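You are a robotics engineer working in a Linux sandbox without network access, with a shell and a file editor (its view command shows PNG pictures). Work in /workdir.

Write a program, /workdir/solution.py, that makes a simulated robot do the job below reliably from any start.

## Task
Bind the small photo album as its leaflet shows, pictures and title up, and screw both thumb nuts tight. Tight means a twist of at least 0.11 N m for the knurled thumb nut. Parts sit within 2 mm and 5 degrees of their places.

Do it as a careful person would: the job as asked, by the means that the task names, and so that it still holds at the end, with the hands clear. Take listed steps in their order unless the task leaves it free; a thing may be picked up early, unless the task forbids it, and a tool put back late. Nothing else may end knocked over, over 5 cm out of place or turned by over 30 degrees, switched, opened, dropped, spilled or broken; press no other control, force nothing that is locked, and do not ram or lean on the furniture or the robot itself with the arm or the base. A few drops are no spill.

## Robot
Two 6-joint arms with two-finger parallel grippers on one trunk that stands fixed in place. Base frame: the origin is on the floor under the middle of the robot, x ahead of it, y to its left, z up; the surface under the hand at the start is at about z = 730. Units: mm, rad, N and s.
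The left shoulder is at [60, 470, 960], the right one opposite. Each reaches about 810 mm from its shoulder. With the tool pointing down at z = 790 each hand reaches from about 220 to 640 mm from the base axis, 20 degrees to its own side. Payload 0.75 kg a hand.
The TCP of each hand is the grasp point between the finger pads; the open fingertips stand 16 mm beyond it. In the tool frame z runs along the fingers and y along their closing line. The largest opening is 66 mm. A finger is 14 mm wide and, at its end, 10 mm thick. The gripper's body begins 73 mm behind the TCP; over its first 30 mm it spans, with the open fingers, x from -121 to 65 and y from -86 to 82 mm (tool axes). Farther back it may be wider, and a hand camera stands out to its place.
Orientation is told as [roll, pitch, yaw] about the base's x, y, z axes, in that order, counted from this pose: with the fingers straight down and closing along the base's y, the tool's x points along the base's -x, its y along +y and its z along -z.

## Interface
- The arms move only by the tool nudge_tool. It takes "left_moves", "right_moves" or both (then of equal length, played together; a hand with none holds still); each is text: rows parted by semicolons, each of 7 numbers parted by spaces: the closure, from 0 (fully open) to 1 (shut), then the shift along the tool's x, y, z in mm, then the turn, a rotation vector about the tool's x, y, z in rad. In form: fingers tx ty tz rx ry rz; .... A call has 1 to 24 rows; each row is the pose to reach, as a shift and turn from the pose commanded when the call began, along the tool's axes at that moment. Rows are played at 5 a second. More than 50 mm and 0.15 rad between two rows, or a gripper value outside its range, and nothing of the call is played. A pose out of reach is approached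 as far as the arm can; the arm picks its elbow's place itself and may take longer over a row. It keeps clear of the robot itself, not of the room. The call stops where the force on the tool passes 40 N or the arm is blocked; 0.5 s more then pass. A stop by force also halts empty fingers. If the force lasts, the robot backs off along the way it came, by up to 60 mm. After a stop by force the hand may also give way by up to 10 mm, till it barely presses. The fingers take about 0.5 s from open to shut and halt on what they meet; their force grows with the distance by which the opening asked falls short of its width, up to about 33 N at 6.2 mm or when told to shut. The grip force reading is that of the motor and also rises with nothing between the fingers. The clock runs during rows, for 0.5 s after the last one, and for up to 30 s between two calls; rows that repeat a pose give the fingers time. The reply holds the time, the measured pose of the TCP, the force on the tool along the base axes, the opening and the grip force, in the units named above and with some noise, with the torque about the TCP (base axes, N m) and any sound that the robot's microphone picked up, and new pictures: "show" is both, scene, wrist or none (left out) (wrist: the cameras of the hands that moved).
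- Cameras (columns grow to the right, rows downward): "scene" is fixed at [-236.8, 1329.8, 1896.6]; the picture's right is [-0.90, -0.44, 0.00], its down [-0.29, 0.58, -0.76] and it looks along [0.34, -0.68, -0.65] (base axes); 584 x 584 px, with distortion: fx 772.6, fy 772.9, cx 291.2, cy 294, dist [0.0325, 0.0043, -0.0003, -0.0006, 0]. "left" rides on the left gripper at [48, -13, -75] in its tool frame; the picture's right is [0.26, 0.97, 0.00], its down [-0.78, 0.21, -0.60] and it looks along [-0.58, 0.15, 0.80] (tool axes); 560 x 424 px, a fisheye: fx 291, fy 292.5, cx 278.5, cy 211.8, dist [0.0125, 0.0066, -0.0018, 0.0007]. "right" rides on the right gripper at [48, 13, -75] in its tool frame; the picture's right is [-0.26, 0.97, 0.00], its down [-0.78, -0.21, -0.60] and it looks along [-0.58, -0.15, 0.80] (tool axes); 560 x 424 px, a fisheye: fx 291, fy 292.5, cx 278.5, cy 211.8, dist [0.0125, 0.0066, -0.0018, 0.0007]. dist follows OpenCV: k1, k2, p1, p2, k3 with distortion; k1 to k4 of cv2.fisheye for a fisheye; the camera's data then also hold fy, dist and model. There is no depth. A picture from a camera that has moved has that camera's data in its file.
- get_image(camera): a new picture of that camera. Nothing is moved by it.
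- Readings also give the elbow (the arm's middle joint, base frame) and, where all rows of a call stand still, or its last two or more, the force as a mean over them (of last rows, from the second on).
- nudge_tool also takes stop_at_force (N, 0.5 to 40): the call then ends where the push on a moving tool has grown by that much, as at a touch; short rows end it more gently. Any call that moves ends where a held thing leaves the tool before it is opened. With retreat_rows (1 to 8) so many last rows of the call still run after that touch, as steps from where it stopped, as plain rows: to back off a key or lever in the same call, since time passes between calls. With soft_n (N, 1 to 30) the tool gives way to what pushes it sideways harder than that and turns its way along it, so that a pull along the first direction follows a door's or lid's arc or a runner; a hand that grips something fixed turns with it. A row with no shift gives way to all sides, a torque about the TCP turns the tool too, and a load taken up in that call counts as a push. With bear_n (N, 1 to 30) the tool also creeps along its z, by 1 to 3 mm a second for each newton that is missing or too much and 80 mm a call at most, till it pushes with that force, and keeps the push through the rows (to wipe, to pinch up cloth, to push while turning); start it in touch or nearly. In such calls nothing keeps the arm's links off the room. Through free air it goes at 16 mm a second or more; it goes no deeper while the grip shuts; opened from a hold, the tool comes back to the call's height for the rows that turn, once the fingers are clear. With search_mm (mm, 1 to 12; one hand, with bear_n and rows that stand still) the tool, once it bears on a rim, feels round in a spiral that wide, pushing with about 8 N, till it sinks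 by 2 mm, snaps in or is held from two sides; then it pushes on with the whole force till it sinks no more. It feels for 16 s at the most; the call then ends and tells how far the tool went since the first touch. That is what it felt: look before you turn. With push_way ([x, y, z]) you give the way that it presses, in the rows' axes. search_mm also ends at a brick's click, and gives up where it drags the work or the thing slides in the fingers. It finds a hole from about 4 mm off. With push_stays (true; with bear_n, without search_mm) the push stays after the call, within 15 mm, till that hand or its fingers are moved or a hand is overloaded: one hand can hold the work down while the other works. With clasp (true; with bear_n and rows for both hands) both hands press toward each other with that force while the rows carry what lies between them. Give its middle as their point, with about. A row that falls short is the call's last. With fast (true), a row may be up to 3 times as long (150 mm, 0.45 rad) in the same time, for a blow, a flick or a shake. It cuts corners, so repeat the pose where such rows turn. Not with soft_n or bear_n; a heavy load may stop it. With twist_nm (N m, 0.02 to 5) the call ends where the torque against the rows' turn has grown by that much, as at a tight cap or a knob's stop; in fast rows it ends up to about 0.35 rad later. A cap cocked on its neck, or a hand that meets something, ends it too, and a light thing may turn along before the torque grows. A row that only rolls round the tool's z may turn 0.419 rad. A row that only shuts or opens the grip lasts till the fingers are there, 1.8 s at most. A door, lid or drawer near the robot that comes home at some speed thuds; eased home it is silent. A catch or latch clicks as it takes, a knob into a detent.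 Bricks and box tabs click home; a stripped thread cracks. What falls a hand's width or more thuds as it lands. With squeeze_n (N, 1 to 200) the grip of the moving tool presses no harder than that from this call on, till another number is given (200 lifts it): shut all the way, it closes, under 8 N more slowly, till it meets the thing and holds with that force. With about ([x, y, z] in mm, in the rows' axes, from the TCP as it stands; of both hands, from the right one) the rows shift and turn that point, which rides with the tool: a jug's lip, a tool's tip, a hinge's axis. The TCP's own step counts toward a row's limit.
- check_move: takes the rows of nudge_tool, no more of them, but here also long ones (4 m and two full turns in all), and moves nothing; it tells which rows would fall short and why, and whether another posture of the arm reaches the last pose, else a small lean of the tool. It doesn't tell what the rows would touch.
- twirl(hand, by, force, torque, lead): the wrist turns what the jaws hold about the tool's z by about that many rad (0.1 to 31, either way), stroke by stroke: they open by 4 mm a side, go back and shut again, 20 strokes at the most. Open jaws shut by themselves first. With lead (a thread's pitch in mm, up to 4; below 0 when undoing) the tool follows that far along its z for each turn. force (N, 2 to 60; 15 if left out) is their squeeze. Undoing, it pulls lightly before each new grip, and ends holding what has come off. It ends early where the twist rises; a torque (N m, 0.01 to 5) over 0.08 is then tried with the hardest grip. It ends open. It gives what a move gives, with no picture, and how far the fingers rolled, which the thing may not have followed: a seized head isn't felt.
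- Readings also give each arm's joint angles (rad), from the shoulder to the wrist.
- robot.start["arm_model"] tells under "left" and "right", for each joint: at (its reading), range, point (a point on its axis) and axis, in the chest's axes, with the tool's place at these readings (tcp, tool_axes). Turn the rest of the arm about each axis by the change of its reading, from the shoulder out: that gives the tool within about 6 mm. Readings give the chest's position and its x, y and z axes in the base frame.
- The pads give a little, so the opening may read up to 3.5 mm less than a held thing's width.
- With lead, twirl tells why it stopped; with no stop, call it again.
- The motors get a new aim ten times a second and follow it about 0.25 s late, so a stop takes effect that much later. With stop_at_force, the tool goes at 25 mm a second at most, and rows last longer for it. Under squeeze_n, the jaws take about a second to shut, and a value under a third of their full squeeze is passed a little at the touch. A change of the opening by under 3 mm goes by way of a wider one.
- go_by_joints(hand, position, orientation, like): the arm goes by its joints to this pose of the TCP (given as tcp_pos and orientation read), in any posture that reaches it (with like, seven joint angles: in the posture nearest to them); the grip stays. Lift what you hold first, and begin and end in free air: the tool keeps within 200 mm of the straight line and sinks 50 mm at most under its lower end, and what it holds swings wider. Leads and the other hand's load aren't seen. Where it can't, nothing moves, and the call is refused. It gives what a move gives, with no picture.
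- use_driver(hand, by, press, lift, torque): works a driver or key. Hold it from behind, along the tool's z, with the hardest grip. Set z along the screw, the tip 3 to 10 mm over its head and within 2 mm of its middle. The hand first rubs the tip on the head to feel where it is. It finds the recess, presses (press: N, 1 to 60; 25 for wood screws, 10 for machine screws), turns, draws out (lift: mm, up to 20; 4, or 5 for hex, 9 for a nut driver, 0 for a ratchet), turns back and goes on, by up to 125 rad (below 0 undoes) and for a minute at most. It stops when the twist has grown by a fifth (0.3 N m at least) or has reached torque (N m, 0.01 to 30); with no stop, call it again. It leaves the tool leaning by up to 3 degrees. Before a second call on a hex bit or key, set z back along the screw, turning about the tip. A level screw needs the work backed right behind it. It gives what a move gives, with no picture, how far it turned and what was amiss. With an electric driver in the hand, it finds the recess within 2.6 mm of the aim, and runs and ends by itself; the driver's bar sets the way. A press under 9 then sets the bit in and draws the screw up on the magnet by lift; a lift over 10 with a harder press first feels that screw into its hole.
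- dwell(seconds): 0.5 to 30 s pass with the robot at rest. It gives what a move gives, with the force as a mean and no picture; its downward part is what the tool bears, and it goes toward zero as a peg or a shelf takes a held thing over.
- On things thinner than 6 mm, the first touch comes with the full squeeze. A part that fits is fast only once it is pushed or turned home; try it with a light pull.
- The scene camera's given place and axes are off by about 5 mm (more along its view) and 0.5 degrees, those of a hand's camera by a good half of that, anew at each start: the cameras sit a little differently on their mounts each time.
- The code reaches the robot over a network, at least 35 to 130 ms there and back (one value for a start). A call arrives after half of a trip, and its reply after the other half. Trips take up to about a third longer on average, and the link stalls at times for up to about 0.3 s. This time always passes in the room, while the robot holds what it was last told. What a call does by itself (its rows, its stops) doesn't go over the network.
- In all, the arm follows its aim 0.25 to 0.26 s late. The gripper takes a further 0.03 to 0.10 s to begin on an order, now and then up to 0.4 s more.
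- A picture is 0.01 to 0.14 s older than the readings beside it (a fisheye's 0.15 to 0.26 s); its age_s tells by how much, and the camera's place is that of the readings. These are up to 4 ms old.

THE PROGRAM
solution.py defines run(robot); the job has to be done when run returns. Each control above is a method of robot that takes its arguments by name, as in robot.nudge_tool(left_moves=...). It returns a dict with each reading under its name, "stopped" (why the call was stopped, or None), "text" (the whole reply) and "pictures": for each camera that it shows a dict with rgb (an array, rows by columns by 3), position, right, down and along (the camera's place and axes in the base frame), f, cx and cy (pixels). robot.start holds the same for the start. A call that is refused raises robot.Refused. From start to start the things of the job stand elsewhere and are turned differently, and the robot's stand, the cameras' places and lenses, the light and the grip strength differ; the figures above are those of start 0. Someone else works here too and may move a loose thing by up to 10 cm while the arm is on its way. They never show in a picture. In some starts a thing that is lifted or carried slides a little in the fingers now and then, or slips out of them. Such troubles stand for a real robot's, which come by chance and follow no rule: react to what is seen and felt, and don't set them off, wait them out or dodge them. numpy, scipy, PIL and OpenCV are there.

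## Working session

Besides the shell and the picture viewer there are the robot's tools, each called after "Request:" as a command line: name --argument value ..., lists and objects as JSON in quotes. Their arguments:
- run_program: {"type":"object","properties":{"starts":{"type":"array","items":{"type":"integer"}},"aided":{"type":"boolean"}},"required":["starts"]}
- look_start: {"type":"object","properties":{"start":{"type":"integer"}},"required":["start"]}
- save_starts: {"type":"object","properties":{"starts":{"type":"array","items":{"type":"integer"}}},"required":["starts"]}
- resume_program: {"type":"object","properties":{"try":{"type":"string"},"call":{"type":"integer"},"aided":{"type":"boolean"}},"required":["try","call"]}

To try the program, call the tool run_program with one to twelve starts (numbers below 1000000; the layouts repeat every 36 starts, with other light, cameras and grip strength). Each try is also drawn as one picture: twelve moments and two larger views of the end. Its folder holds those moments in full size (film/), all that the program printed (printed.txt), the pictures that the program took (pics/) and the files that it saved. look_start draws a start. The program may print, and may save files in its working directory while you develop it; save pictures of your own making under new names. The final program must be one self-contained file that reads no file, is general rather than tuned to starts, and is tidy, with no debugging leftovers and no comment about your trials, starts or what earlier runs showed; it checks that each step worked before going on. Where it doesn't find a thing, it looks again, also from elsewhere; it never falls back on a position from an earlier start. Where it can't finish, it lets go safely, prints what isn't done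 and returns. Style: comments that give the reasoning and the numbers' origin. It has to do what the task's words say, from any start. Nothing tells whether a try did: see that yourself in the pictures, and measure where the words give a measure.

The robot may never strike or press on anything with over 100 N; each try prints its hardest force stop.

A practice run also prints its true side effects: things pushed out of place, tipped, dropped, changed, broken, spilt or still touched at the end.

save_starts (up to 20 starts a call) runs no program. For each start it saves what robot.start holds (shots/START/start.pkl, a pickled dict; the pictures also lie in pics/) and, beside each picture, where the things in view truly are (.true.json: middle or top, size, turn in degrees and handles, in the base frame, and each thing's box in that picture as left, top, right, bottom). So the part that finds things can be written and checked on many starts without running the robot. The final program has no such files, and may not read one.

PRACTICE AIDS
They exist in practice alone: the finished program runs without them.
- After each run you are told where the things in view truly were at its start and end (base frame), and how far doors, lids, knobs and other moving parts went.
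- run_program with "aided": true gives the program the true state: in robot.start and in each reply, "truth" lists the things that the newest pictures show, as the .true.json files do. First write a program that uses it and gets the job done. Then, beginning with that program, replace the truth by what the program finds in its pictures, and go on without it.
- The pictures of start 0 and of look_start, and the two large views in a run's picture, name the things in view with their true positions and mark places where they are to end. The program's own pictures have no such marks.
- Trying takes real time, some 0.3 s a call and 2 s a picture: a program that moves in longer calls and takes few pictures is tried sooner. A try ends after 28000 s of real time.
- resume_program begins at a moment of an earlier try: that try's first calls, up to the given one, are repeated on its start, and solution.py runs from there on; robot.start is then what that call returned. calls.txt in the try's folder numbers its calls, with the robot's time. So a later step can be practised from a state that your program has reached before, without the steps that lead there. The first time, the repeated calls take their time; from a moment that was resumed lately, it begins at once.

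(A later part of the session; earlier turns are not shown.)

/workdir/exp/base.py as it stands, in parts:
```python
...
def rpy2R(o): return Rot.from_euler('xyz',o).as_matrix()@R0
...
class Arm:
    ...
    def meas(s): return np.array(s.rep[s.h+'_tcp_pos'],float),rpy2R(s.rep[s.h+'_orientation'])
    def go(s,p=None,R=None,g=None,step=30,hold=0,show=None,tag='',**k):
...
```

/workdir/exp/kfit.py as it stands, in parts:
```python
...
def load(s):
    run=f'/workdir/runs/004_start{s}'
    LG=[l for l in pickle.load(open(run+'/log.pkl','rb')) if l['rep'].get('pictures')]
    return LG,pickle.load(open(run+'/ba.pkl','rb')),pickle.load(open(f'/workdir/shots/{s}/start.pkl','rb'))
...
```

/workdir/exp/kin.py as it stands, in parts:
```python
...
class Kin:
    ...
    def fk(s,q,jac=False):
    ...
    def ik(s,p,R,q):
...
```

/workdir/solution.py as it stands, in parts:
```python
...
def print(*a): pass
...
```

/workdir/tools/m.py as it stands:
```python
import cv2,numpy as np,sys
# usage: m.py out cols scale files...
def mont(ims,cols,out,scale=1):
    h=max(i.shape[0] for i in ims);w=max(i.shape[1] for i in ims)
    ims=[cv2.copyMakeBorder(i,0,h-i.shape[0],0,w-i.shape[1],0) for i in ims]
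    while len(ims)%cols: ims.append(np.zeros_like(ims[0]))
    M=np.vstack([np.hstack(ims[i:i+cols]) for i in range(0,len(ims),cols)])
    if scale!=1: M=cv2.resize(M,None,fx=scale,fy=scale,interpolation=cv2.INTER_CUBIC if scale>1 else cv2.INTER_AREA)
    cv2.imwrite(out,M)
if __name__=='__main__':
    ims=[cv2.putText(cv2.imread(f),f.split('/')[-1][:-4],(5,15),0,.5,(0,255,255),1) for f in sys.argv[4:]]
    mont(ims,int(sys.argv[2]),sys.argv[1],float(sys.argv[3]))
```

View /workdir/view/a.png

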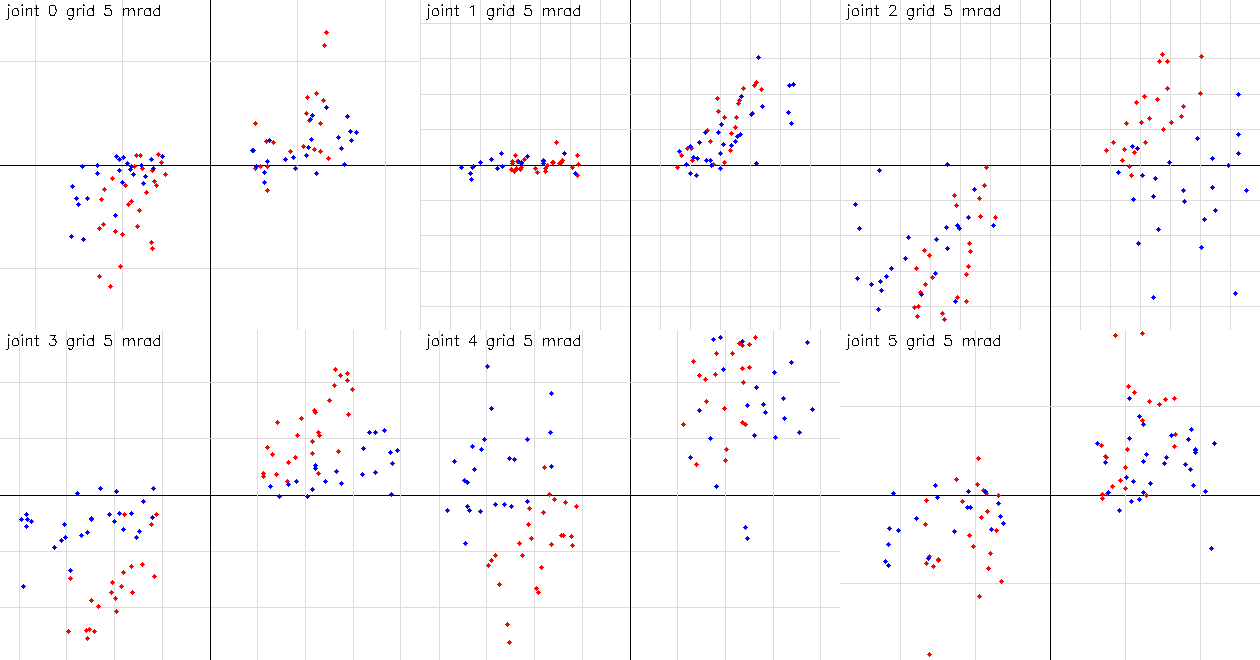

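```bash
cd /workdir; cat > exp/fr2.py <<'E'
import pickle,numpy as np,sys
sys.path.insert(0,'exp');from kin import *
np.set_printoptions(precision=1,suppress=True,linewidth=200)
T=pickle.load(open('runs/007_start8/T.pkl','rb'))
st=pickle.load(open('shots/8/start.pkl','rb'));K=Kin(st,'left')
for i,x in enumerate(T):
    p,R,Jm,_,_=K.fk(x['q1'],True)
    tau=Jm.T@np.r_[np.array(x['F'])/1000,x['M']]
    if i<22 or i>=100 or i%6==0: print(i,x['tag'][:2],p,'u',(x['qs'][0]-x['q0'])*1e3,'dq',(x['q1']-x['q0'])*1e3,'q-c',(x['q1']-x['qs'][-1])*1e3,'tau',(tau*100).round().astype(int))
E
python exp/fr2.py | sed 's/  */ /g'
```

```text
0 st [340.2 62.7 864.2] u [ 4.7 -21.4 11.4 -14.8 8.5 5.3] dq [ 2.7 1.6 -3.5 -11. 11.9 6.6] q-c [ -2. 23. -14.9 3.8 3.4 1.3] tau [ 3 -59 -189 6 -130 -3]
1 st [341.5 64. 864.1] u [ -3.9 -19.1 14. -9.9 -6.7 5.2] dq [-0.2 -0.7 1.8 -9.2 -0.6 6.1] q-c [ 3.7 18.3 -12.2 0.7 6.1 0.9] tau [ 16 51 -21 11 -50 -2]
2 st [336.8 64.9 861.7] u [ 6.6 -18.2 17.9 8.1 7. 8.3] dq [ 6.4 -0.3 9.3 1.2 2.7 13.1] q-c [-0.2 17.9 -8.7 -6.9 -4.3 4.7] tau [ -16 -44 -194 -18 -142 -6]
3 st [333.9 68. 860.5] u [ 2.6 -15.4 16.6 6. 11.7 7.7] dq [-0.2 -1.1 6.5 4.2 11.2 5.4] q-c [ -2.8 14.3 -10.1 -1.8 -0.5 -2.3] tau [ -26 -21 -104 -18 -84 -7]
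4 st [330.3 70.5 858.7] u [ -3.1 -19.5 20.3 13.2 7.3 -7.4] dq [-1. 0.6 6. 11.1 10.6 -3.6] q-c [ 2.1 20.1 -14.3 -2.1 3.3 3.8] tau [ 0 -69 -236 -4 -165 2]
5 st [328.5 71.5 855.9] u [ -3.6 7.9 19.7 12.5 -13.7 -4.6] dq [-1.3 -0.3 10.8 8.4 -7.9 -1.3] q-c [ 2.3 -8.2 -8.8 -4.1 5.7 3.3] tau [ -1 -135 -89 -12 -4 -6]
6 st [325. 76.7 851.9] u [ 6.3 13.8 18.7 -5.6 12.1 -8.1] dq [ 0.7 0.1 15.6 -1.7 6.3 -9. ] q-c [ -5.7 -13.8 -3.2 3.9 -5.8 -1. ] tau [ -14 -133 -127 3 -39 5]
7 st [328.3 70.9 856.5] u [ 6.1 -8.7 -22.6 -7. -9.1 -4.7] dq [ 3.5 1.3 -20.2 -6.2 -1.6 2.1] q-c [-2.6 10. 2.5 0.8 7.5 6.8] tau [-29 137 216 -2 117 3]
8 st [327.8 75.8 853. ] u [ 2.9 16.9 15.3 -12.6 11.9 -5.4] dq [ -0.1 4.4 6. -12. 10. -2.3] q-c [ -3. -12.5 -9.3 0.6 -1.9 3.1] tau [ -57 -190 -137 -17 -32 3]
9 st [329.1 74.5 856. ] u [ 6.8 -11.3 -13.2 -6.1 8. -7.2] dq [ 0.3 0.7 -12.2 -2.6 10.2 -10. ] q-c [-6.5 12. 1. 3.5 2.3 -2.8] tau [-29 122 184 0 78 3]
10 st [334.6 71.5 859.4] u [ -5. -19.8 -21. -9. -9.8 5. ] dq [ -3.4 -0.6 -12.1 -6.9 -8.3 0.4] q-c [ 1.6 19.2 8.9 2.1 1.5 -4.7] tau [ 40 139 136 30 55 5]
11 st [339.1 66.4 859.9] u [ 6.7 18.9 -22.1 -12.9 -11.3 -8. ] dq [ 2.8 10.8 -21.4 -12.1 -5.4 -3.5] q-c [-3.9 -8.1 0.7 0.8 5.9 4.6] tau [-75 90 310 -19 205 3]
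12 st [340.2 60.9 863.4] u [ 4.6 -19. -13.9 13. -10.6 3.8] dq [ 0.6 1.3 -15.5 9.7 -2.6 0.1] q-c [-4. 20.3 -1.6 -3.3 8. -3.8] tau [-50 194 197 -19 66 1]
13 st [341.6 62.8 860.2] u [ 3.2 13.4 12.8 -13.7 -9.3 8.4] dq [ 1.1 3.4 5.8 -14.9 -6.4 3.4] q-c [ -2.1 -10. -7. -1.2 2.8 -4.9] tau [ 10 33 168 12 108 -1]
14 st [344.6 62.6 859.9] u [ -3.3 21.9 -21.5 -9. 11.8 -5.1] dq [ -4.1 10.7 -18.1 -1.7 13.3 -2.9] q-c [ -0.8 -11.2 3.5 7.2 1.5 2.2] tau [-11 20 268 14 198 5]
15 st [341.1 62.5 859.7] u [ 5.7 -14.1 12.5 14.4 5.6 4.7] dq [ 2.2 -0.9 2.2 10.2 6.3 0.8] q-c [ -3.5 13.2 -10.2 -4.2 0.7 -3.9] tau [ -7 -54 -219 -12 -160 0]
16 st [340.8 66.1 859.1] u [ -4. -18.7 9.4 -9.8 9.1 5.6] dq [ 0.5 0.5 2. -10.3 12.6 5.8] q-c [ 4.5 19.2 -7.4 -0.5 3.5 0.2] tau [ 33 50 -83 20 -101 2]
17 st [338.1 70.7 853.5] u [-6.2 18.3 18.9 8.2 13.1 4.4] dq [-1.7 9.1 5. 2.9 14. 9. ] q-c [ 4.5 -9.2 -13.9 -5.3 0.9 4.6] tau [ -3 -147 -101 -14 -22 -5]
18 st [339.7 66.2 856.5] u [ -2.5 10.5 -20.1 11. -7. -8.2] dq [ -0.5 0.6 -12.9 7.3 -3.6 -0.3] q-c [ 2.1 -9.9 7.3 -3.7 3.4 7.9] tau [ 15 53 267 4 200 -1]
19 st [337.2 66.9 855.3] u [ 2.6 10.3 12.2 10.7 9.9 -8.3] dq [ 2. 2.3 0.6 3.7 7.7 -3.9] q-c [ -0.6 -8. -11.5 -7. -2.1 4.4] tau [ -2 -150 -120 -12 -36 -2]
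20 st [335.2 68.8 854.4] u [ -2.9 -13. 10.5 11.3 8. -4.5] dq [0.5 0.4 3.2 1.9 8.3 0.2] q-c [ 3.4 13.4 -7.4 -9.4 0.4 4.7] tau [-12 38 -57 -13 -73 -1]
21 st [335.7 66.3 855.9] u [ -4.3 -17.6 -11.6 9.2 -5.6 -3.5] dq [-0.1 0.7 -7.2 5.3 -1. -0.1] q-c [ 4.2 18.3 4.3 -3.9 4.6 3.4] tau [ 22 183 204 13 76 3]
24 st [334.6 60.4 854.2] u [ 5.3 17.7 -11.7 5.6 -6. -8.3] dq [ 0.9 6.7 -4.8 1.6 -4.5 -1.7] q-c [ -4.5 -11. 6.9 -4. 1.6 6.6] tau [ 44 20 191 8 155 -2]
30 st [349.8 55.4 862.2] u [ -6.1 -8.5 -22.7 13.4 -14.5 6.7] dq [ -2.9 0.1 -25.3 3.9 -5.8 5.3] q-c [ 3.2 8.7 -2.6 -9.5 8.7 -1.4] tau [ -3 154 247 -11 125 -6]
36 st [354.5 53. 867.7] u [ -4.5 -19.2 -19.6 11. 14. -4.1] dq [ -1.8 -0.9 -16. 7.5 16.7 -4.1] q-c [ 2.7 18.3 3.6 -3.4 2.7 -0.1] tau [ 72 159 175 19 62 -1]
42 st [363.3 48.4 861.8] u [ -2.8 -12.3 13.2 -12.8 9. 3.5] dq [ 0.1 3.1 -0.3 -12.8 10.7 -0.2] q-c [ 2.9 15.4 -13.5 0. 1.7 -3.7] tau [ 35 -77 -208 21 -149 2]
48 st [365.4 49.6 857.8] u [ 5.6 14.7 22. 9. 10.8 5. ] dq [ 3.3 7.5 6.8 3.4 12.6 1.5] q-c [ -2.3 -7.2 -15.2 -5.6 1.8 -3.5] tau [ -23 -119 -61 -12 -8 -2]
54 pu [365. 59.3 846.6] u [ -7.5 26.3 -32.5 10.7 9. -3.9] dq [-1.9 7.4 -5.5 0.5 0.8 -2. ] q-c [-1.9 7.4 -5.5 0.5 0.8 -2. ] tau [ -6 -75 -178 0 -102 0]
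60 pu [367.7 57. 848. ] u [ -5.3 -22.1 29.7 11. -15.7 9. ] dq [ 0.4 -0.5 -0. 2.7 -1.4 1.7] q-c [ 0.4 -0.5 -0. 2.7 -1.4 1.7] tau [-34 139 296 3 177 1]
66 pu [374.9 48.7 862.3] u [ 7.3 10.1 -31.7 -15.1 6.3 9.7] dq [ 1.3 -1.2 -9. -3.8 3.3 2.6] q-c [ 1.3 -1.2 -9. -3.8 3.3 2.6] tau [ 4 -117 -149 -9 -64 -3]
72 pu [381.6 44.7 869.3] u [ -5.4 22.1 -17.1 -18.8 17.8 5.4] dq [ -2.5 8.3 -11.8 -2.4 5.5 -0.4] q-c [ -2.5 8.3 -11.8 -2.4 5.5 -0.4] tau [ -18 -157 -212 -20 -105 1]
78 pu [382.5 40.9 868.9] u [ -6.4 15. -28.5 -7.4 12.1 9.7] dq [-0. -0.5 -0.7 -3.2 -2.9 2.5] q-c [-0. -0.5 -0.7 -3.2 -2.9 2.5] tau [ 28 -87 -160 3 -94 0]
84 pu [388.4 35.8 876.6] u [ -7. -18. 25.2 18.9 8.8 6.2] dq [ -1.6 0.2 -11.7 3.8 13.8 4. ] q-c [ -1.6 0.2 -11.7 3.8 13.8 4. ] tau [ -8 150 332 18 237 4]
90 pu [386.8 34.8 873.3] u [ -7.9 -26.2 22.3 16. -15.3 9.5] dq [-1. -0.3 -3.5 1.8 4.9 0.5] q-c [-1. -0.3 -3.5 1.8 4.9 0.5] tau [-63 143 290 -4 207 3]
96 pu [386.7 30.8 885.1] u [ -5. -18.6 18. -12.4 15.1 9.3] dq [-0.9 0.5 -9.2 -2.2 10.9 1.4] q-c [-0.9 0.5 -9.2 -2.2 10.9 1.4] tau [ 2 141 328 3 255 1]
100 di [386.6 24.9 891. ] u [ 4.4 5.6 -4.2 -0.2 -1.3 5.9] dq [ 4.4 12.7 -28.1 -4.1 9.7 5.3] q-c [ -0. 7.2 -23.9 -3.9 11. -0.6] tau [ -37 -155 -121 -15 -31 0]
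101 di [384.1 22.1 891.3] u [ 12.5 -9.1 4.6 -14.3 0.1 -5.5] dq [ 13.5 4.1 -7.6 -19.1 3.8 -4.1] q-c [ 1. 13.3 -12.2 -4.8 3.7 1.4] tau [ -16 -156 -243 -17 -164 3]
102 di [381.1 19.2 881.5] u [10. 0.8 -3.7 -2.5 -2.9 0.9] dq [ 9.3 20.6 -5.4 -5.3 -4.5 -0.7] q-c [-0.6 19.7 -1.7 -2.8 -1.6 -1.6] tau [ 24 -108 -293 -14 -248 -3]
103 di [382.1 18.6 875.5] u [-0.8 3.3 7.7 3.5 -6.1 -8.1] dq [ -0.6 18.3 -14.4 -0.7 3.4 -7.5] q-c [ 0.1 15. -22.1 -4.2 9.5 0.6] tau [ -8 -129 -174 -4 -110 -1]
104 di [384.9 20.3 868.5] u [-3.8 5.3 -1.7 -3.3 0.7 -7.1] dq [-3.8 17.8 -9.6 -5.8 2. -5.4] q-c [-0. 12.5 -7.9 -2.5 1.3 1.7] tau [ 43 -154 -242 -1 -171 2]
105 di [388.4 23.5 861.8] u [-5.7 2.6 -1.5 -2.3 1.6 -2.9] dq [-6.8 12.8 -1.2 -4.7 -1.9 -5.9] q-c [-1.1 10.2 0.3 -2.4 -3.5 -3. ] tau [ -9 -136 -257 -18 -207 -4]
106 di [391.2 22.6 863.3] u [-3.4 -2.3 3. 0.3 -6. -1.5] dq [ -3.1 6.3 -17.5 -0.6 5. 0.9] q-c [ 0.4 8.6 -20.5 -0.9 11. 2.4] tau [ -13 -145 -185 -6 -115 3]
107 di [389.7 19.5 857.6] u [ 3.2 9.4 -5.7 1.7 -1.3 4.1] dq [ 5.7 18.1 -15.6 -1. 0.7 5.8] q-c [ 2.5 8.8 -9.9 -2.7 2. 1.7] tau [ 28 -173 -206 -1 -122 -1]
108 af [320.8 74.3 825.1] u [ -2.7 -50.4 4. 1.2 -4.9 0.3] dq [ 5.6 -0.7 45.9 22. 10.7 10.9] q-c [-1.7 17.3 4.4 -1.7 -6.9 -1.9] tau [-24 -59 -71 -11 -38 1]
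109 af [352.7 56.2 858.1] u [ -8.3 -49.8 -41.9 -20.8 -15.6 -10.6] dq [-16.9 -31.8 -66.9 -42.6 -37.4 -20.6] q-c [ 1.4 50.5 12.5 0.7 0.7 2.5] tau [-66 197 58 -9 -26 9]
110 af [322.5 72.8 831.8] u [ 8.6 -18. 25. 21.8 21.8 10. ] dq [16.3 18.7 65. 41.1 38.2 22. ] q-c [-2.3 4.2 2.5 -3.2 -6.1 -0.5] tau [ 25 -127 -54 6 2 0]
111 af [351.2 56.2 859.7] u [ -7.7 -36.7 -40. -19.3 -16.4 -12. ] dq [-13.8 -23.8 -61.6 -41.1 -36.5 -22.6] q-c [ 3.8 45.4 15.9 0.7 2.4 1.9] tau [ 12 182 100 13 13 3]
112 c [341.3 61.4 853.6] u [ 6.2 -12.9 21.6 21.8 20.1 10.6] dq [ 4.1 -0.3 22.1 17.1 15. 7.4] q-c [-2. 12.7 0.4 -4.6 -5.1 -3.2] tau [ -23 -100 -140 -17 -78 -4]
113 af [323.8 72.3 836.5] u [ 1.9 -18.4 -9.4 3.4 2.1 2.4] dq [ 7.5 24.9 19.7 23.3 28.4 10.9] q-c [-4.3 10.8 -8.4 -2.5 3.8 -4.1] tau [ 4 -113 -58 -5 -6 -4]
114 af [350.6 55.8 864.8] u [ -5.7 -43.3 -29.1 -20. -26.3 -8.4] dq [-11.4 -30.7 -50.4 -38.9 -46.7 -10.9] q-c [ 4.3 45.1 16.2 3.6 2.1 10. ] tau [ -7 241 124 10 -1 5]
115 af [323.8 72.5 839.5] u [ 5.7 -12.6 21.3 18.9 20.4 2.5] dq [11.1 22.7 53.7 39. 47.1 6.4] q-c [-4.6 2.8 -5.2 -2.4 4.2 -8.6] tau [ -29 -188 -143 -20 -39 -4]
116 af [352.6 55. 867. ] u [ -5.4 -35.3 -32.3 -20.1 -26.7 -3.9] dq [-13.4 -23.8 -59.5 -39.2 -46.7 -12.5] q-c [ 2. 44. 10.4 3.4 2.5 3.9] tau [ 47 82 -79 26 -85 5]
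117 c [339.6 63.2 856.2] u [ 8. -11.5 27.1 19.1 20. 8.6] dq [ 5. -1.1 40.2 19.3 8.7 6.5] q-c [ -3. 10.5 13. 0.1 -11.3 -2. ] tau [ 29 -61 -95 1 -57 -6]
118 af [323. 72.9 842.2] u [ 2.6 -16.5 -13.1 0.3 4.4 1.3] dq [ 9.9 19.1 27. 17.8 23.5 10.2] q-c [-2.7 3.1 2.6 -5. -3.4 -3.6] tau [ -3 -38 54 -13 47 -3]
119 af [351.4 56.9 870.7] u [ -7.3 -35.6 -40.1 -17.5 -19.1 -8.9] dq [-16. -25.2 -60.7 -35.3 -37.6 -17. ] q-c [ 1.3 42.9 17. 4.7 4. 4.5] tau [ 16 227 119 14 5 0]
120 af [323.7 72.9 843.8] u [ 8.7 -10.4 20.5 17.8 18.5 8. ] dq [14. 20.9 62.2 37.1 35.6 14.1] q-c [-4.6 -1.2 4.2 -3.1 -5.4 -6.4] tau [ 2 -126 -99 -5 -30 -1]
121 af [352.7 55.7 870.2] u [ -5.4 -31.3 -41.7 -19.4 -17.1 -6.1] dq [-14.5 -14.9 -71.2 -37.9 -33.4 -18.4] q-c [ 0.9 49. 8. 4. 6.3 0.2] tau [ 39 176 98 23 -4 2]
122 c [342.9 63.4 862.2] u [ 9.1 -16.5 29.5 18.5 16.2 12.3] dq [ 1.5 -1.7 31.2 15.6 12.5 4.8] q-c [-7.6 14.8 1.7 -2.9 -3.7 -7.5] tau [ 9 -103 -150 -8 -82 -3]
```

```bash
cd /workdir
cat exp/base.py exp/kin.py > solution.py; cat >> solution.py <<'E'
import builtins
def print(*a): pass
def run(robot):
    h='left';a=Arm(robot,h);K=Kin(robot.start,h);rng=np.random.default_rng(1)
    T=[]
    def qm():
        p,R=a.meas();return K.ik(p,R,np.array(a.rep[h+'_joint angles'])[J])
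    def send(qs,tag,**k):
        rows=[]
        for q in qs:
            p,R=K.fk(q);rows.append(' '.join('%.5f'%v for v in [0,*(a.cR.T@(p-a.cp)),*Rot.from_matrix(a.cR.T@R).as_rotvec()]))
        q0=qm();a.rep=robot.nudge_tool(left_moves=';'.join(rows));a.cp,a.cR=p,R
        T.append(dict(tag=tag,qs=np.array(qs),q0=q0,q1=qm(),F=a.rep[h+'_wrist_force'],M=a.rep[h+'_ft_torque'],t=a.rep['time'],**k));pickle.dump(T,open('T.pkl','wb'))
    for P in [np.array([340,60,880.]),np.array([330,330,880.])]:
        R=rpy2R([0,0,-1.57])
        a.go(P,R,hold=2)
        q0=K.ik(P,R,qm());qc=q0.copy();d=np.array([4,16,10,6,7,5])/1000
        for sgn,n in [(1,3),(-1,4),(1,4)]:
            for i in range(n):
                t=qc+sgn*d*(.9 if i<2 and n==3 or i<3 and n==4 else .5)
                send([qc+(t-qc)*f for f in (.25,.5,.75,1)],'take');qc=t
            for i in range(10):
                t=qc+sgn*.002
                send([qc+(t-qc)*f for f in (.5,1)],'fine');qc=t
        send([qc]*10,'wait')
        send([qc+(q0-qc)*f for f in (.25,.5,.75,1)],'back');qc=q0
E
```

```text
(no output)
```

Request:
run_program --starts '[3]'

```text
start 3: the program ran to its end; ended at 106 s after 88 calls; force stops 0; side effects: none; picture: runs/008_start3/film.png
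truly, at the start (base frame, mm): blue album page middle [503.0, 135.0, 748.0], turned -1.0 degrees; album spacer middle [277.0, 323.0, 747.0], turned 70.0 degrees; orange album page middle [516.0, -107.0, 748.0], turned -129.0 degrees; album spacer middle [336.0, 375.0, 743.0], turned 71.0 degrees; yellow album page middle [437.0, 215.0, 750.0], turned -180.0 degrees; album spacer middle [371.0, 281.0, 748.0], turned -90.0 degrees; green album page middle [321.0, -139.0, 737.0], turned 178.0 degrees; album spacer middle [444.0, 340.0, 731.0], turned 92.0 degrees; album front cover middle [527.0, 45.0, 748.0], turned 12.0 degrees; knurled thumb nut middle [641.0, -145.0, 737.0], turned -130.0 degrees; knurled thumb nut middle [414.0, 66.0, 737.0], turned -55.0 degrees; spacer rest middle [350.0, 281.0, 738.0], turned -1.0 degrees; album back cover middle [335.0, 0.0, 762.0], turned -90.0 degrees; pink mailer right inner wall middle [373.0, 444.0, 731.0], turned to 0.0 degrees (shut 90.0, open 0.0); pink mailer right wall top middle [373.0, 474.0, 731.0], turned to 0.0 degrees (shut 90.0, open 0.0); page rest middle [520.0, 34.0, 738.0], turned -91.0 degrees
truly, at the end (base frame, mm): blue album page middle [503.0, 135.0, 748.0], turned -1.0 degrees; album spacer middle [277.0, 323.0, 747.0], turned 70.0 degrees; orange album page middle [516.0, -107.0, 748.0], turned -129.0 degrees; album spacer middle [336.0, 375.0, 743.0], turned 71.0 degrees; yellow album page middle [437.0, 215.0, 750.0], turned -180.0 degrees; album spacer middle [371.0, 281.0, 748.0], turned -90.0 degrees; green album page middle [321.0, -139.0, 737.0], turned 178.0 degrees; album spacer middle [444.0, 340.0, 731.0], turned 92.0 degrees; album front cover middle [527.0, 45.0, 748.0], turned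 12.0 degrees; knurled thumb nut middle [641.0, -145.0, 737.0], turned -130.0 degrees; knurled thumb nut middle [414.0, 66.0, 737.0], turned -55.0 degrees; spacer rest middle [350.0, 281.0, 738.0], turned -1.0 degrees; pink mailer right inner wall middle [373.0, 444.0, 731.0], turned to 0.0 degrees (shut 90.0, open 0.0); pink mailer right wall top middle [373.0, 474.0, 731.0], turned to 0.0 degrees (shut 90.0, open 0.0); pink mailer right outer wall middle [374.0, 505.0, 731.0], turned to -0.0 degrees (shut 90.0, open 0.0); pink mailer right front ear middle [299.0, 515.0, 731.0], turned to -0.0 degrees (shut 90.0, open 0.0)
truly, parts that move: pink mailer right inner wall turns from 90 (shut) to 0 (open) degrees: 0 at the start, 0 to 0 on the way, 0 at the end; pink mailer right wall top turns from 90 (shut) to 0 (open) degrees: 0 at the start, 0 to 0 on the way, 0 at the end; pink mailer right outer wall turns from 90 (shut) to 0 (open) degrees: -0 at the start, -0 to -0 on the way, -0 at the end; pink mailer right front ear turns from 90 (shut) to 0 (open) degrees: -0 at the start, -0 to -0 on the way, -0 at the end
```

```bash
cd /workdir; cat > exp/fr2.py <<'E'
import pickle,numpy as np,sys,glob
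sys.path.insert(0,'exp');from kin import *
np.set_printoptions(precision=1,suppress=True,linewidth=200)
T=pickle.load(open(sorted(glob.glob('runs/*/T.pkl'))[-1],'rb'))
for i,x in enumerate(T):
    print(i,x['tag'][:1],'dq',(x['q1']-x['q0'])*1e3,'c-q',-(x['q1']-x['qs'][-1])*1e3)
E
python exp/fr2.py | sed 's/  */ /g'
```

```text
0 t dq [ 0.9 1.5 2.6 1.2 -2.2 4.5] c-q [ 16.7 25.6 -2.5 13.3 7.9 -21. ]
1 t dq [11.3 29.3 0.5 5.4 13.9 0.9] c-q [ 9. 10.7 6. 13.3 0.2 -17.4]
2 t dq [10.8 13.1 4.7 3.2 11.8 -6.5] c-q [ 0.2 5.6 6.3 13.1 -8.1 -8.5]
3 f dq [ 2.5 0.9 6.3 2.7 -6.9 3.6] c-q [ -0.3 6.6 2. 12.4 0.9 -10.1]
4 f dq [ 0.1 -0. 0.7 8. 4.2 -1.4] c-q [ 1.6 8.6 3.3 6.4 -1.3 -6.6]
5 f dq [ 0.9 0.9 3.2 -0.3 -1.8 -0.9] c-q [ 2.7 9.7 2.2 8.7 2.5 -3.7]
6 f dq [ 3.5 7.9 -2.1 -0.4 8.1 3.2] c-q [ 1.2 3.8 6.3 11.1 -3.6 -4.9]
7 f dq [ 2.2 0.2 7.4 0.9 -4.9 2. ] c-q [ 1. 5.6 0.9 12.3 3.3 -4.9]
8 f dq [2.3 0.1 0.6 2.2 0.3 3.5] c-q [ 0.7 7.5 2.3 12.1 5. -6.4]
9 f dq [ 2.1 3.1 2.3 -0.4 4.7 2.7] c-q [ 0.6 6.3 2. 14.4 2.3 -7.2]
10 f dq [0.9 2.2 0.4 5.3 2.7 0.3] c-q [ 1.8 6.1 3.5 11.1 1.5 -5.5]
11 f dq [ 0.9 3.8 -0.4 0.6 5.1 1.2] c-q [ 2.8 4.3 5.9 12.5 -1.6 -4.7]
12 f dq [ 4.6 -0. 1.3 0. -0.4 4.6] c-q [ 0.3 6.3 6.7 14.5 0.9 -7.3]
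13 t dq [ 0.2 0.2 -3.6 -2.4 1. -1.1] c-q [ -3.5 -8.3 1.3 11.4 -6.4 -10.7]
14 t dq [ -4.5 -0.9 -3.9 -1. -10.2 -10.9] c-q [ -2.7 -21.8 -3.8 7.1 -2.5 -4.3]
15 t dq [ -1.7 0.2 -16.1 -7.9 -0.6 -0.7] c-q [ -4.6 -36.4 3.3 9.6 -8.2 -8. ]
16 t dq [-4.4 -7.4 -2.1 -3.3 -2.8 -4.7] c-q [ -2.2 -37. 0.5 9.9 -8.8 -5.8]
17 f dq [-2.4 -3. -4.3 1.2 -0.2 -3. ] c-q [ -1.8 -36. 2.8 6.7 -10.7 -4.8]
18 f dq [ 0.3 -4.6 -1.2 -6. -3.9 0.1] c-q [ -4.2 -33.4 2. 10.7 -8.8 -6.9]
19 f dq [-1.4 -0.1 -0.6 -1.2 -2.1 -9.1] c-q [ -4.7 -35.3 0.6 9.9 -8.8 0.2]
20 f dq [ 0.2 -1.8 1. -6.6 -0.9 -1.7] c-q [ -6.9 -35.5 -2.4 14.5 -9.9 -0.1]
21 f dq [-1.1 -0.3 -0.4 -0.6 -4.4 -6. ] c-q [ -7.8 -37.2 -4. 13.1 -7.5 3.9]
22 f dq [-0.2 -0.1 -0.6 -1.8 -0.5 0.4] c-q [ -9.7 -39.1 -5.4 12.9 -9. 1.5]
23 f dq [-1. -0.8 0.4 -1.4 -1.5 -4.6] c-q [-10.6 -40.3 -7.8 12.3 -9.5 4.1]
24 f dq [-1.9 1. -3.6 -4.7 -0.3 -5.4] c-q [-10.7 -43.3 -6.2 14.9 -11.2 7.5]
25 f dq [-0.8 -1.1 -0.2 -0.7 -1.5 -4.6] c-q [-11.9 -44.1 -8. 13.7 -11.7 10.1]
26 f dq [-1.3 1.1 -4.2 0.1 0.8 -6.4] c-q [-12.6 -47.3 -5.8 11.6 -14.5 14.5]
27 t dq [-0.5 0.1 0.9 2. -3.3 3.8] c-q [ -8.5 -32.9 2.4 15. -4.8 15.2]
28 t dq [-1.4 -1.8 6.5 8.3 -2.1 22.8] c-q [ -3.5 -16.7 4.9 12.1 3.5 -3.2]
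29 t dq [ 0.5 -0.1 9.7 6.9 6.5 6.6] c-q [-0.4 -2.2 4.2 10.6 3.3 -5.2]
30 t dq [ 0.8 -0. 4.5 0.8 6.9 -1.2] c-q [ 0.8 5.9 4.7 12.7 -0.1 -1.5]
31 f dq [3.3 1. 4.3 2.5 0.8 4.6] c-q [-0.5 6.9 2.3 12.3 1.2 -4.2]
32 f dq [ 3.7 0.5 1.6 0.6 -0.8 3.5] c-q [-2.2 8.4 2.7 13.7 4. -5.7]
33 f dq [ 1.4 3.4 1.7 1.2 4.1 -0.7] c-q [-1.6 7. 3. 14.5 1.9 -3. ]
34 f dq [ 0.3 2.5 -1.3 6.7 2.6 4.2] c-q [ 0.1 6.5 6.4 9.7 1.3 -5.2]
35 f dq [ 2.4 1.9 0.1 -0.3 2.4 2.6] c-q [-0.3 6.6 8.3 12. 0.8 -5.9]
36 f dq [ 2.9 0.5 5.2 -0.1 0. 1.1] c-q [-1.2 8. 5. 14.1 2.8 -5. ]
37 f dq [-0.3 1.1 1.1 0.6 0.5 -0.4] c-q [ 1.1 8.9 5.9 15.4 4.3 -2.7]
38 f dq [2.7 5.6 0.8 1.4 8.5 2. ] c-q [ 0.4 5.3 7.1 16. -2.2 -2.6]
39 f dq [ 2.9 2.4 0.4 5.3 -0.1 5.3] c-q [-0.5 4.9 8.8 12.8 -0.1 -5.9]
40 f dq [-0.2 1.1 1.6 2.3 -0.2 1.1] c-q [ 1.7 5.9 9.2 12.4 2.1 -5. ]
41 w dq [ 0.3 1.4 0.7 -0.7 2.3 -1.2] c-q [ 1.4 4.4 8.5 13.1 -0.2 -3.8]
42 b dq [-25.9 -14.2 -39.7 -27.9 -25.5 -31.6] c-q [ -1.9 -38.2 5.2 7.2 -10.8 -3.8]
43 t dq [-4.1 -1.8 4.9 11.4 5.6 -8. ] c-q [-2.7 4.5 1.3 -2.4 5.7 -1.1]
44 t dq [ 0.7 3.8 4.8 6. 4.8 -2.9] c-q [ 0.2 15.2 5.5 -3. 7.2 6.3]
45 t dq [ 0.4 5.8 7.2 1.2 2.6 10.8] c-q [ 1.8 17.4 3.4 -1.2 8.1 -2. ]
46 f dq [ 6.6 7.3 -0.4 -2.9 4.8 8.6] c-q [-2.8 12.1 5.7 3.7 5.3 -8.6]
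47 f dq [-0.7 1.2 2.5 8.2 6.4 -5.5] c-q [-0.1 12.9 5.2 -2.5 1. -1.1]
48 f dq [ 0.3 -0.5 3. -0.9 0.2 1. ] c-q [ 1.5 15.4 4.3 0.5 2.7 -0. ]
49 f dq [4. 3.9 2.3 1.5 1.3 5.2] c-q [-0.4 13.5 4. 0.9 3.5 -3.2]
50 f dq [ 2.9 1.6 2.5 -2.4 0.4 2.5] c-q [-1.3 13.9 3.5 5.3 5.1 -3.7]
51 f dq [ 3.9 5.1 2.4 7.1 2.1 -0.4] c-q [-3.2 10.7 3.1 0.2 5. -1.4]
52 f dq [-0.3 0.5 1.6 0.6 -1.2 -0.7] c-q [-0.9 12.3 3.5 1.6 8.2 1.3]
53 f dq [ 1. 3.6 2.4 -1. 5.2 9.1] c-q [ 0.1 10.7 3.1 4.6 5.1 -5.8]
54 f dq [ 3.8 1.2 0.5 8.6 0.2 -3.7] c-q [-1.8 11.5 4.6 -1.9 6.9 -0.1]
55 f dq [ 0.1 0.1 3.5 -0.1 6.7 -1.4] c-q [ 0.2 13.3 3.1 0.2 2.2 3.3]
56 t dq [ 0.1 0.2 -4.1 -4.2 -2.2 2.6] c-q [-3.6 -1.3 -1.8 -1. -1.9 -3.9]
57 t dq [-2.5 -1.3 -8.9 -5.6 -4.7 -2.4] c-q [ -4.7 -14.4 -1.9 -0.8 -3.5 -5.9]
58 t dq [ -3.1 -10.8 -5.8 -3.6 -7.3 -8.5] c-q [ -5.2 -17.9 -5.1 -2.6 -2.5 -2. ]
59 t dq [-5.3 -9.7 -3.8 -3. -4.7 -2.8] c-q [ -1.9 -16.2 -6.2 -2.6 -1.3 -1.6]
60 f dq [ 1.2 -3.8 -4.5 -2.7 -1.9 1.8] c-q [ -5.1 -14.4 -3.7 -1.9 -1.4 -5.4]
61 f dq [-4. -1.9 -1.9 -0.3 -0.6 -1.9] c-q [ -3.1 -14.5 -3.8 -3.6 -2.8 -5.6]
62 f dq [-3.6 -0.4 -2.6 -1.1 -0.1 -7.9] c-q [ -1.5 -16.1 -3.3 -4.5 -4.7 0.4]
63 f dq [-2.1 -8.5 0.8 -2.3 -8.4 0.2] c-q [-1.4 -9.6 -6.1 -4.2 1.6 -1.8]
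64 f dq [-2.7 1.3 -5.5 0.3 0.6 -3.9] c-q [ -0.7 -12.8 -2.6 -6.6 -1. 0.1]
65 f dq [-0.7 -3.1 0.5 -1.9 -4.5 -0.5] c-q [ -2.1 -11.8 -5.1 -6.6 1.5 -1.4]
66 f dq [-3.5 -4. 0.4 -9.1 -1.6 -2.9] c-q [-0.6 -9.8 -7.5 0.5 1.1 -0.4]
67 f dq [ 0.7 -0.4 -2.8 -2.3 -0.3 0.1] c-q [ -3.3 -11.3 -6.8 0.8 -0.6 -2.5]
68 f dq [ 1.2 -0.1 -1.1 -3.4 0.4 3.2] c-q [ -6.5 -13.2 -7.7 2.2 -2.9 -7.7]
69 f dq [-4.3 -1.8 -3.1 3.7 -6.8 -6.5] c-q [ -4.2 -13.4 -6.6 -3.5 1.9 -3.2]
70 t dq [ 0.8 0.9 -0.7 0. 4.3 6.7] c-q [-1.3 0.1 3.1 1.9 3.9 -5.4]
71 t dq [ 3.9 -0.6 11.2 7. 0. 0.7] c-q [-1.6 15.2 0.9 0.3 10.1 -1.6]
72 t dq [ 4.2 17.3 4.6 3.5 10.7 4.3] c-q [-2.2 12.3 5.3 2.2 5.8 -1.4]
73 t dq [ 0.5 6.7 5.9 7.9 1. -2.3] c-q [-0.7 13.6 4.4 -2.7 8.2 3.4]
74 f dq [ 1. 1.1 1.5 -0.8 4.6 1.6] c-q [ 0.3 14.5 4.9 0.1 5.6 3.7]
75 f dq [3.6 3.3 0.6 0.6 0.5 5.2] c-q [-1.3 13.2 6.3 1.5 7.2 0.5]
76 f dq [ 3.7 -0.1 5.6 0.2 0.2 5.6] c-q [-3. 15.3 2.6 3.3 9. -3.2]
77 f dq [-0.7 0.3 1.4 6.7 4.5 -6.7] c-q [-0.3 17. 3.2 -1.4 6.5 5.6]
78 f dq [ 3.9 3.5 0.6 -2.3 2.9 13.6] c-q [-2.2 15.5 4.6 2.9 5.6 -6. ]
79 f dq [ 4. 1.7 6.2 1.6 -0.4 4.1] c-q [-4.2 15.8 0.3 3.3 8. -8.2]
80 f dq [ 0.7 2.7 1.4 0.4 2.6 -0.4] c-q [-2.9 15.1 1. 4.8 7.4 -5.8]
81 f dq [-0.3 5.3 0.1 8.2 4.6 -6.2] c-q [-0.6 11.8 2.8 -1.3 4.8 2.4]
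82 f dq [ 3.2 1.2 1.3 -0.5 0.1 3.6] c-q [-1.9 12.7 3.5 1.2 6.6 0.8]
83 f dq [ 1.5 0. 4.3 -0.4 -0.4 6.9] c-q [-1.3 14.6 1.2 3.6 9. -4.1]
84 w dq [ 2.2 1.9 0.8 -0.6 -0. 2.6] c-q [-3.5 12.7 0.4 4.1 9.1 -6.8]
85 b dq [-26. -31.3 -36.5 -30.6 -24. -27.9] c-q [ -6.7 -12.8 -6.1 1. -3.1 -10.4]
```

```bash
cd /workdir; cat > exp/fr3.py <<'E'
import pickle,numpy as np,sys,glob
sys.path.insert(0,'exp');from kin import *
np.set_printoptions(precision=1,suppress=True,linewidth=200)
T=pickle.load(open(sorted(glob.glob('runs/*/T.pkl'))[-1],'rb'))
st=pickle.load(open('shots/3/start.pkl','rb'));K=Kin(st,'left')
print(np.round(K.q0,2).tolist(),K.pt,K.ax.round(2).tolist(),K.rng.round(2).tolist(),np.round(T[50]['q1'],2).tolist())
for i,x in enumerate(T):
    if i<44: continue
    p0,R0=K.fk(x['q0']);p,R=K.fk(x['q1']);pc,Rc=K.fk(x['qs'][-1])
    print(i,x['tag'][:1],'dp',p-p0,'dr',Rot.from_matrix(R@R0.T).as_rotvec()*1e3,'| c-m',pc-p,Rot.from_matrix(Rc@R.T).as_rotvec()*1e3)
E
python exp/fr3.py | sed 's/  */ /g'
```

```text
[0.49, 0.32, 1.4, -0.0, 1.44, 0.49] [[ 60. 470. 911.9]
 [ 60. 470. 960. ]
 [ 193.6 399. 1225.8]
 [ 368.3 306.2 1196.7]
 [ 455.7 259.8 1182.1]
 [ 454.4 260.5 1077.4]] [[0.0, 0.0, -1.0], [0.47, 0.88, 0.0], [0.47, 0.88, 0.0], [-0.87, 0.46, 0.15], [0.47, 0.88, 0.0], [0.01, -0.01, 1.0]] [[-3.05, 3.05], [-1.82, 1.22], [0.03, 3.11], [-3.05, 3.05], [-1.83, 2.2], [-3.05, 3.05]] [0.5, 0.05, 2.23, 0.02, 0.95, -1.07]
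44 t dp [-3.3 0.4 -2.2] dr [ 1.9 14. 0.1] | c-m [-4.2 2.7 -5.6] [15.3 23.5 4.1]
45 t dp [-3.5 1.5 -3.3] dr [ 6.9 14.1 11.1] | c-m [-4.2 1.8 -5.7] [14.1 25.1 -4.7]
46 f dp [-2. -0.6 -2. ] dr [7.9 9.1 0.1] | c-m [-3.8 2.3 -4.7] [ 7.8 22. -3.5]
47 f dp [-2.6 0.1 -0.8] dr [-1.2 12. 0.2] | c-m [-2.9 2. -4.8] [10.6 16. -2.6]
48 f dp [-1. 0.6 -0.5] dr [2. 2. 0.] | c-m [-3.5 1.3 -5.3] [10.3 19.9 -1.3]
49 f dp [-2. -0.5 -1.6] dr [2.9 7. 2.2] | c-m [-3.2 1.7 -4.6] [ 9. 18.9 -2.2]
50 f dp [-1.3 0.2 -1. ] dr [ 3.9 3.1 -1.9] | c-m [-3.5 1.3 -4.5] [ 6.8 21.7 1. ]
51 f dp [-2.7 -1.1 -1.9] dr [-0.2 11. 0.3] | c-m [-2.5 2.3 -3.6] [ 8.7 16.7 1.9]
52 f dp [-0.4 0.2 -0.5] dr [-0. 1. 0.] | c-m [-3.7 2. -4. ] [10.5 21.6 3.1]
53 f dp [-2.1 1. -1.4] dr [6.8 9.1 7.3] | c-m [-3.3 0.9 -3.5] [ 5.3 18.4 -2.9]
54 f dp [-1.5 -2. -0.4] dr [-5.1 4.9 -1.8] | c-m [-3.4 2.8 -4. ] [12.3 19.4 0.2]
55 f dp [-2.4 1.3 -0.6] dr [ 4.8 9.1 -1.7] | c-m [-2.7 1.4 -4.2] [ 9.3 16.2 3.2]
56 t dp [ 2.1 -0.4 0.7] dr [ 0.1 -7. -0.2] | c-m [1.6 0.4 0.7] [-2.1 -4.6 -0.9]
57 t dp [ 4.8 -0.8 2.1] dr [ -3.7 -15.1 -3.5] | c-m [ 3.2 -0.1 4.4] [ -9.4 -17.5 -1.7]
58 t dp [ 4.9 -1. 4.2] dr [ -9.7 -22.1 -7.6] | c-m [ 4.5 -0.3 6.3] [-10.5 -23.3 1.6]
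59 t dp [3.9 0.2 3.6] dr [ -6.8 -17.1 0.7] | c-m [ 4.1 -1.1 6.2] [ -9.6 -21.9 -1.4]
60 f dp [ 2.2 -1.1 2.1] dr [ -2.9 -10. -1.1] | c-m [3.5 0.2 5.1] [ -8.2 -17.9 -1.5]
61 f dp [1.5 0.6 1. ] dr [-2. -4. 2.] | c-m [ 3.6 -0.2 5.2] [ -7.6 -19.9 -4.7]
62 f dp [1.5 0.6 0.7] dr [-1. -3. -5.] | c-m [ 3.7 -0.6 5.5] [ -8.2 -23. -0.8]
63 f dp [ 2.3 -0.1 2.3] dr [ -5.9 -15. 0.9] | c-m [ 3. -0.3 4.3] [ -3.6 -14. -3. ]
64 f dp [ 2. -0.2 0.9] dr [-2. -3. -1.] | c-m [2.6 0.1 4.5] [ -3.1 -17. -3.1]
65 f dp [ 1.1 -0. 0.8] dr [-2. -7. -1.] | c-m [3.1 0.3 4.8] [ -2.4 -16.1 -3.3]
66 f dp [1.6 2. 1.1] dr [ 4. -8. -5.] | c-m [ 3.1 -1.5 4.8] [ -7.8 -14.2 0.5]
67 f dp [ 1.1 -0.4 0.8] dr [-0. -4. -2.] | c-m [ 3.5 -0.9 5.1] [ -9.2 -16.2 1.3]
68 f dp [0.4 0. 0.3] dr [ 2. -2. -0.] | c-m [ 4.7 -0.6 5.9] [-12.5 -20.3 0. ]
69 f dp [ 2.7 -0.6 1.3] dr [-8. -9. 0.] | c-m [3.6 0.2 5.7] [ -5.7 -17.4 -1.1]
70 t dp [-0.7 0.1 -0.1] dr [2. 4. 6.] | c-m [-1.7 1. -0.8] [ 2. 7. -3.]
71 t dp [-4.8 -0.1 -2.5] dr [-0.1 12. 1. ] | c-m [-3. 2.1 -4.7] [11.9 23.3 0.1]
72 t dp [-5.6 0.9 -6.2] dr [12.8 30.1 2.1] | c-m [-3.7 2.3 -4.7] [ 9.3 21.5 2.2]
73 t dp [-3.4 0.2 -3.3] dr [ 0.9 15. 2.2] | c-m [-3.8 2.7 -4.8] [14.2 22.1 2.3]
74 f dp [-1.5 0.6 -0.6] dr [3.9 6. 0.1] | c-m [-3.9 2. -5.2] [11.9 22. 3.4]
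75 f dp [-1.1 -0.7 -1.1] dr [2. 4. 2.1] | c-m [-4.5 2.5 -5. ] [11.5 24. 2.6]
76 f dp [-2.5 0.1 -1.2] dr [2.9 5. 2.1] | c-m [-3.6 2.3 -4.8] [10.2 24.9 1.8]
77 f dp [-1.7 -0.1 -0.3] dr [-2.1 8. -1.8] | c-m [-3.6 2.3 -5.4] [14. 22.9 4.8]
78 f dp [-1.4 -0.1 -1.1] dr [5.9 5.1 8.1] | c-m [-3.8 2.2 -5.2] [ 9.7 23.8 -2. ]
79 f dp [-2.9 0. -1.8] dr [2.9 7.1 1.2] | c-m [-2.6 2.1 -4.4] [ 8.6 22.7 -1.9]
80 f dp [-1.3 0.4 -1. ] dr [ 2.9 6.1 -0.8] | c-m [-2.9 1.6 -4.3] [ 7.4 22.6 0.2]
81 f dp [-1.9 -0.4 -1.4] dr [-1.2 12. -0.6] | c-m [-2.7 1.9 -3.8] [10.4 16.5 2. ]
82 f dp [-1. -0.4 -0.6] dr [2. 2. 0.1] | c-m [-3.3 2.2 -4.1] [10.3 20.4 3.2]
83 f dp [-1.6 0.5 -0.9] dr [2.9 3.1 5.1] | c-m [-3.4 1.6 -4. ] [ 9.1 23.3 -0.6]
84 w dp [-0.7 -0.2 -0.7] dr [2. 2. 0.1] | c-m [-2.7 1.8 -3.3] [ 7.2 21.2 -0.6]
85 b dp [25.3 0.5 16.6] dr [-24.8 -91.3 -21.2] | c-m [ 4.4 -0.2 5.3] [-11. -19. -3.1]
```

```bash
cd /workdir
python - <<'E'
import json
for s in range(0,36):
    T={}
    for c in ['scene','left','right']:
        for t in json.load(open(f'shots/{s}/pics/000_{c}.true.json'))['things']:
            T[(t['name'],tuple(t['centre']))]=t
    o=[]
    for (n,c),t in sorted(T.items()):
        if 'leaflet' in n or 'rest' in n or 'back' in n or not('album' in n or 'nut' in n or 'pink' in n): o.append('%s(%d,%d y%d)'%(n[:9],c[0],c[1],t['yaw'])+(str(t['size'])+str(t['tilt'])+str(t['foot_top_z']) if s<1 else ''))
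    print(s,' '.join(o))
E
python tools/m.py view/a.png 6 0.5 $(for s in 1 3 9 12 16 22 23 24 30 32 34 35; do echo shots/$s/pics/000_scene.png; done)
```

```text
0 album bac(285,100 y-90)[170.0, 58.0, 36.0]0[744.0, 780.0] album lea(735,147 y-90)[420.0, 193.0, 265.0]0[730.0, 995.0] page rest(482,84 y-91)[430.0, 92.0, 16.0]0[730.0, 746.0] spacer re(322,365 y2)[156.0, 92.0, 16.0]0[730.0, 746.0]
1 album bac(335,-50 y-90) page rest(542,-8 y-96) spacer re(357,220 y18)
2 album bac(285,0 y-90) page rest(457,-13 y-95) spacer re(281,303 y-2)
3 album bac(335,0 y-90) page rest(520,34 y-91) spacer re(350,281 y-1)
4 album bac(335,0 y-90) page rest(520,10 y-90) spacer re(348,255 y0)
5 album bac(285,100 y-90) page rest(488,107 y-94) spacer re(312,385 y-3)
6 album bac(335,0 y-90) page rest(527,-22 y-88) spacer re(388,296 y25)
7 album bac(285,100 y-90) spacer re(298,355 y0)
8 album bac(285,0 y-90) page rest(479,5 y-88) spacer re(290,293 y-5)
9 album bac(285,50 y-90) page rest(486,40 y-87) spacer re(298,343 y9)
10 album bac(335,0 y-90) spacer re(346,295 y9)
11 album bac(285,100 y-90) page rest(450,82 y-87) spacer re(293,325 y-7)
12 album bac(385,0 y-90) page rest(546,-12 y-92) spacer re(384,241 y-2)
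13 album bac(335,-50 y-90) page rest(553,-50 y-93) spacer re(351,219 y11)
14 album bac(385,50 y-90) page rest(566,47 y-83) spacer re(396,360 y-14)
15 album bac(335,50 y-90) page rest(546,53 y-83) spacer re(340,349 y9)
16 album bac(385,100 y-90) spacer re(394,371 y-10)
17 album bac(285,100 y-90) page rest(452,98 y-91) spacer re(286,377 y7)
18 album bac(335,0 y-90) album lea(749,50 y-90) page rest(520,10 y-90) spacer re(348,255 y0)
19 album bac(335,-50 y-90) page rest(548,-50 y-87) spacer re(373,216 y12)
20 album bac(385,0 y-90) page rest(560,1 y-86) spacer re(379,283 y2)
21 album bac(285,100 y-90) page rest(471,111 y-92) spacer re(282,381 y-8)
22 album bac(335,-50 y-90) page rest(503,-48 y-87) spacer re(344,246 y-7)
23 album bac(385,-100 y-90) page rest(578,-89 y-92) spacer re(406,179 y-20)
24 album bac(335,100 y-90) page rest(527,107 y-92) spacer re(332,392 y-6)
25 album bac(285,50 y-90) page rest(501,71 y-90) spacer re(284,345 y9)
26 album bac(335,100 y-90) page rest(514,119 y-87) spacer re(328,354 y3)
27 album bac(335,-50 y-90) page rest(538,-10 y-90) spacer re(343,207 y-21)
28 album bac(285,100 y-90) page rest(486,105 y-94) spacer re(332,376 y9)
29 album bac(335,-50 y-90) page rest(542,-38 y-88) spacer re(378,229 y-13)
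30 album bac(335,-50 y-90) page rest(520,-40 y-90) spacer re(344,238 y-16)
31 album bac(285,100 y-90) page rest(470,110 y-90) spacer re(306,376 y1)
32 album bac(385,-50 y-90) page rest(563,50 y-87) spacer re(393,203 y4)
33 album bac(335,0 y-90) page rest(535,15 y-89) spacer re(364,270 y6)
34 album bac(385,50 y-90) page rest(570,60 y-90) spacer re(405,349 y-4)
35 album bac(335,-150 y-90) page rest(518,-148 y-92) spacer re(344,102 y2)
```

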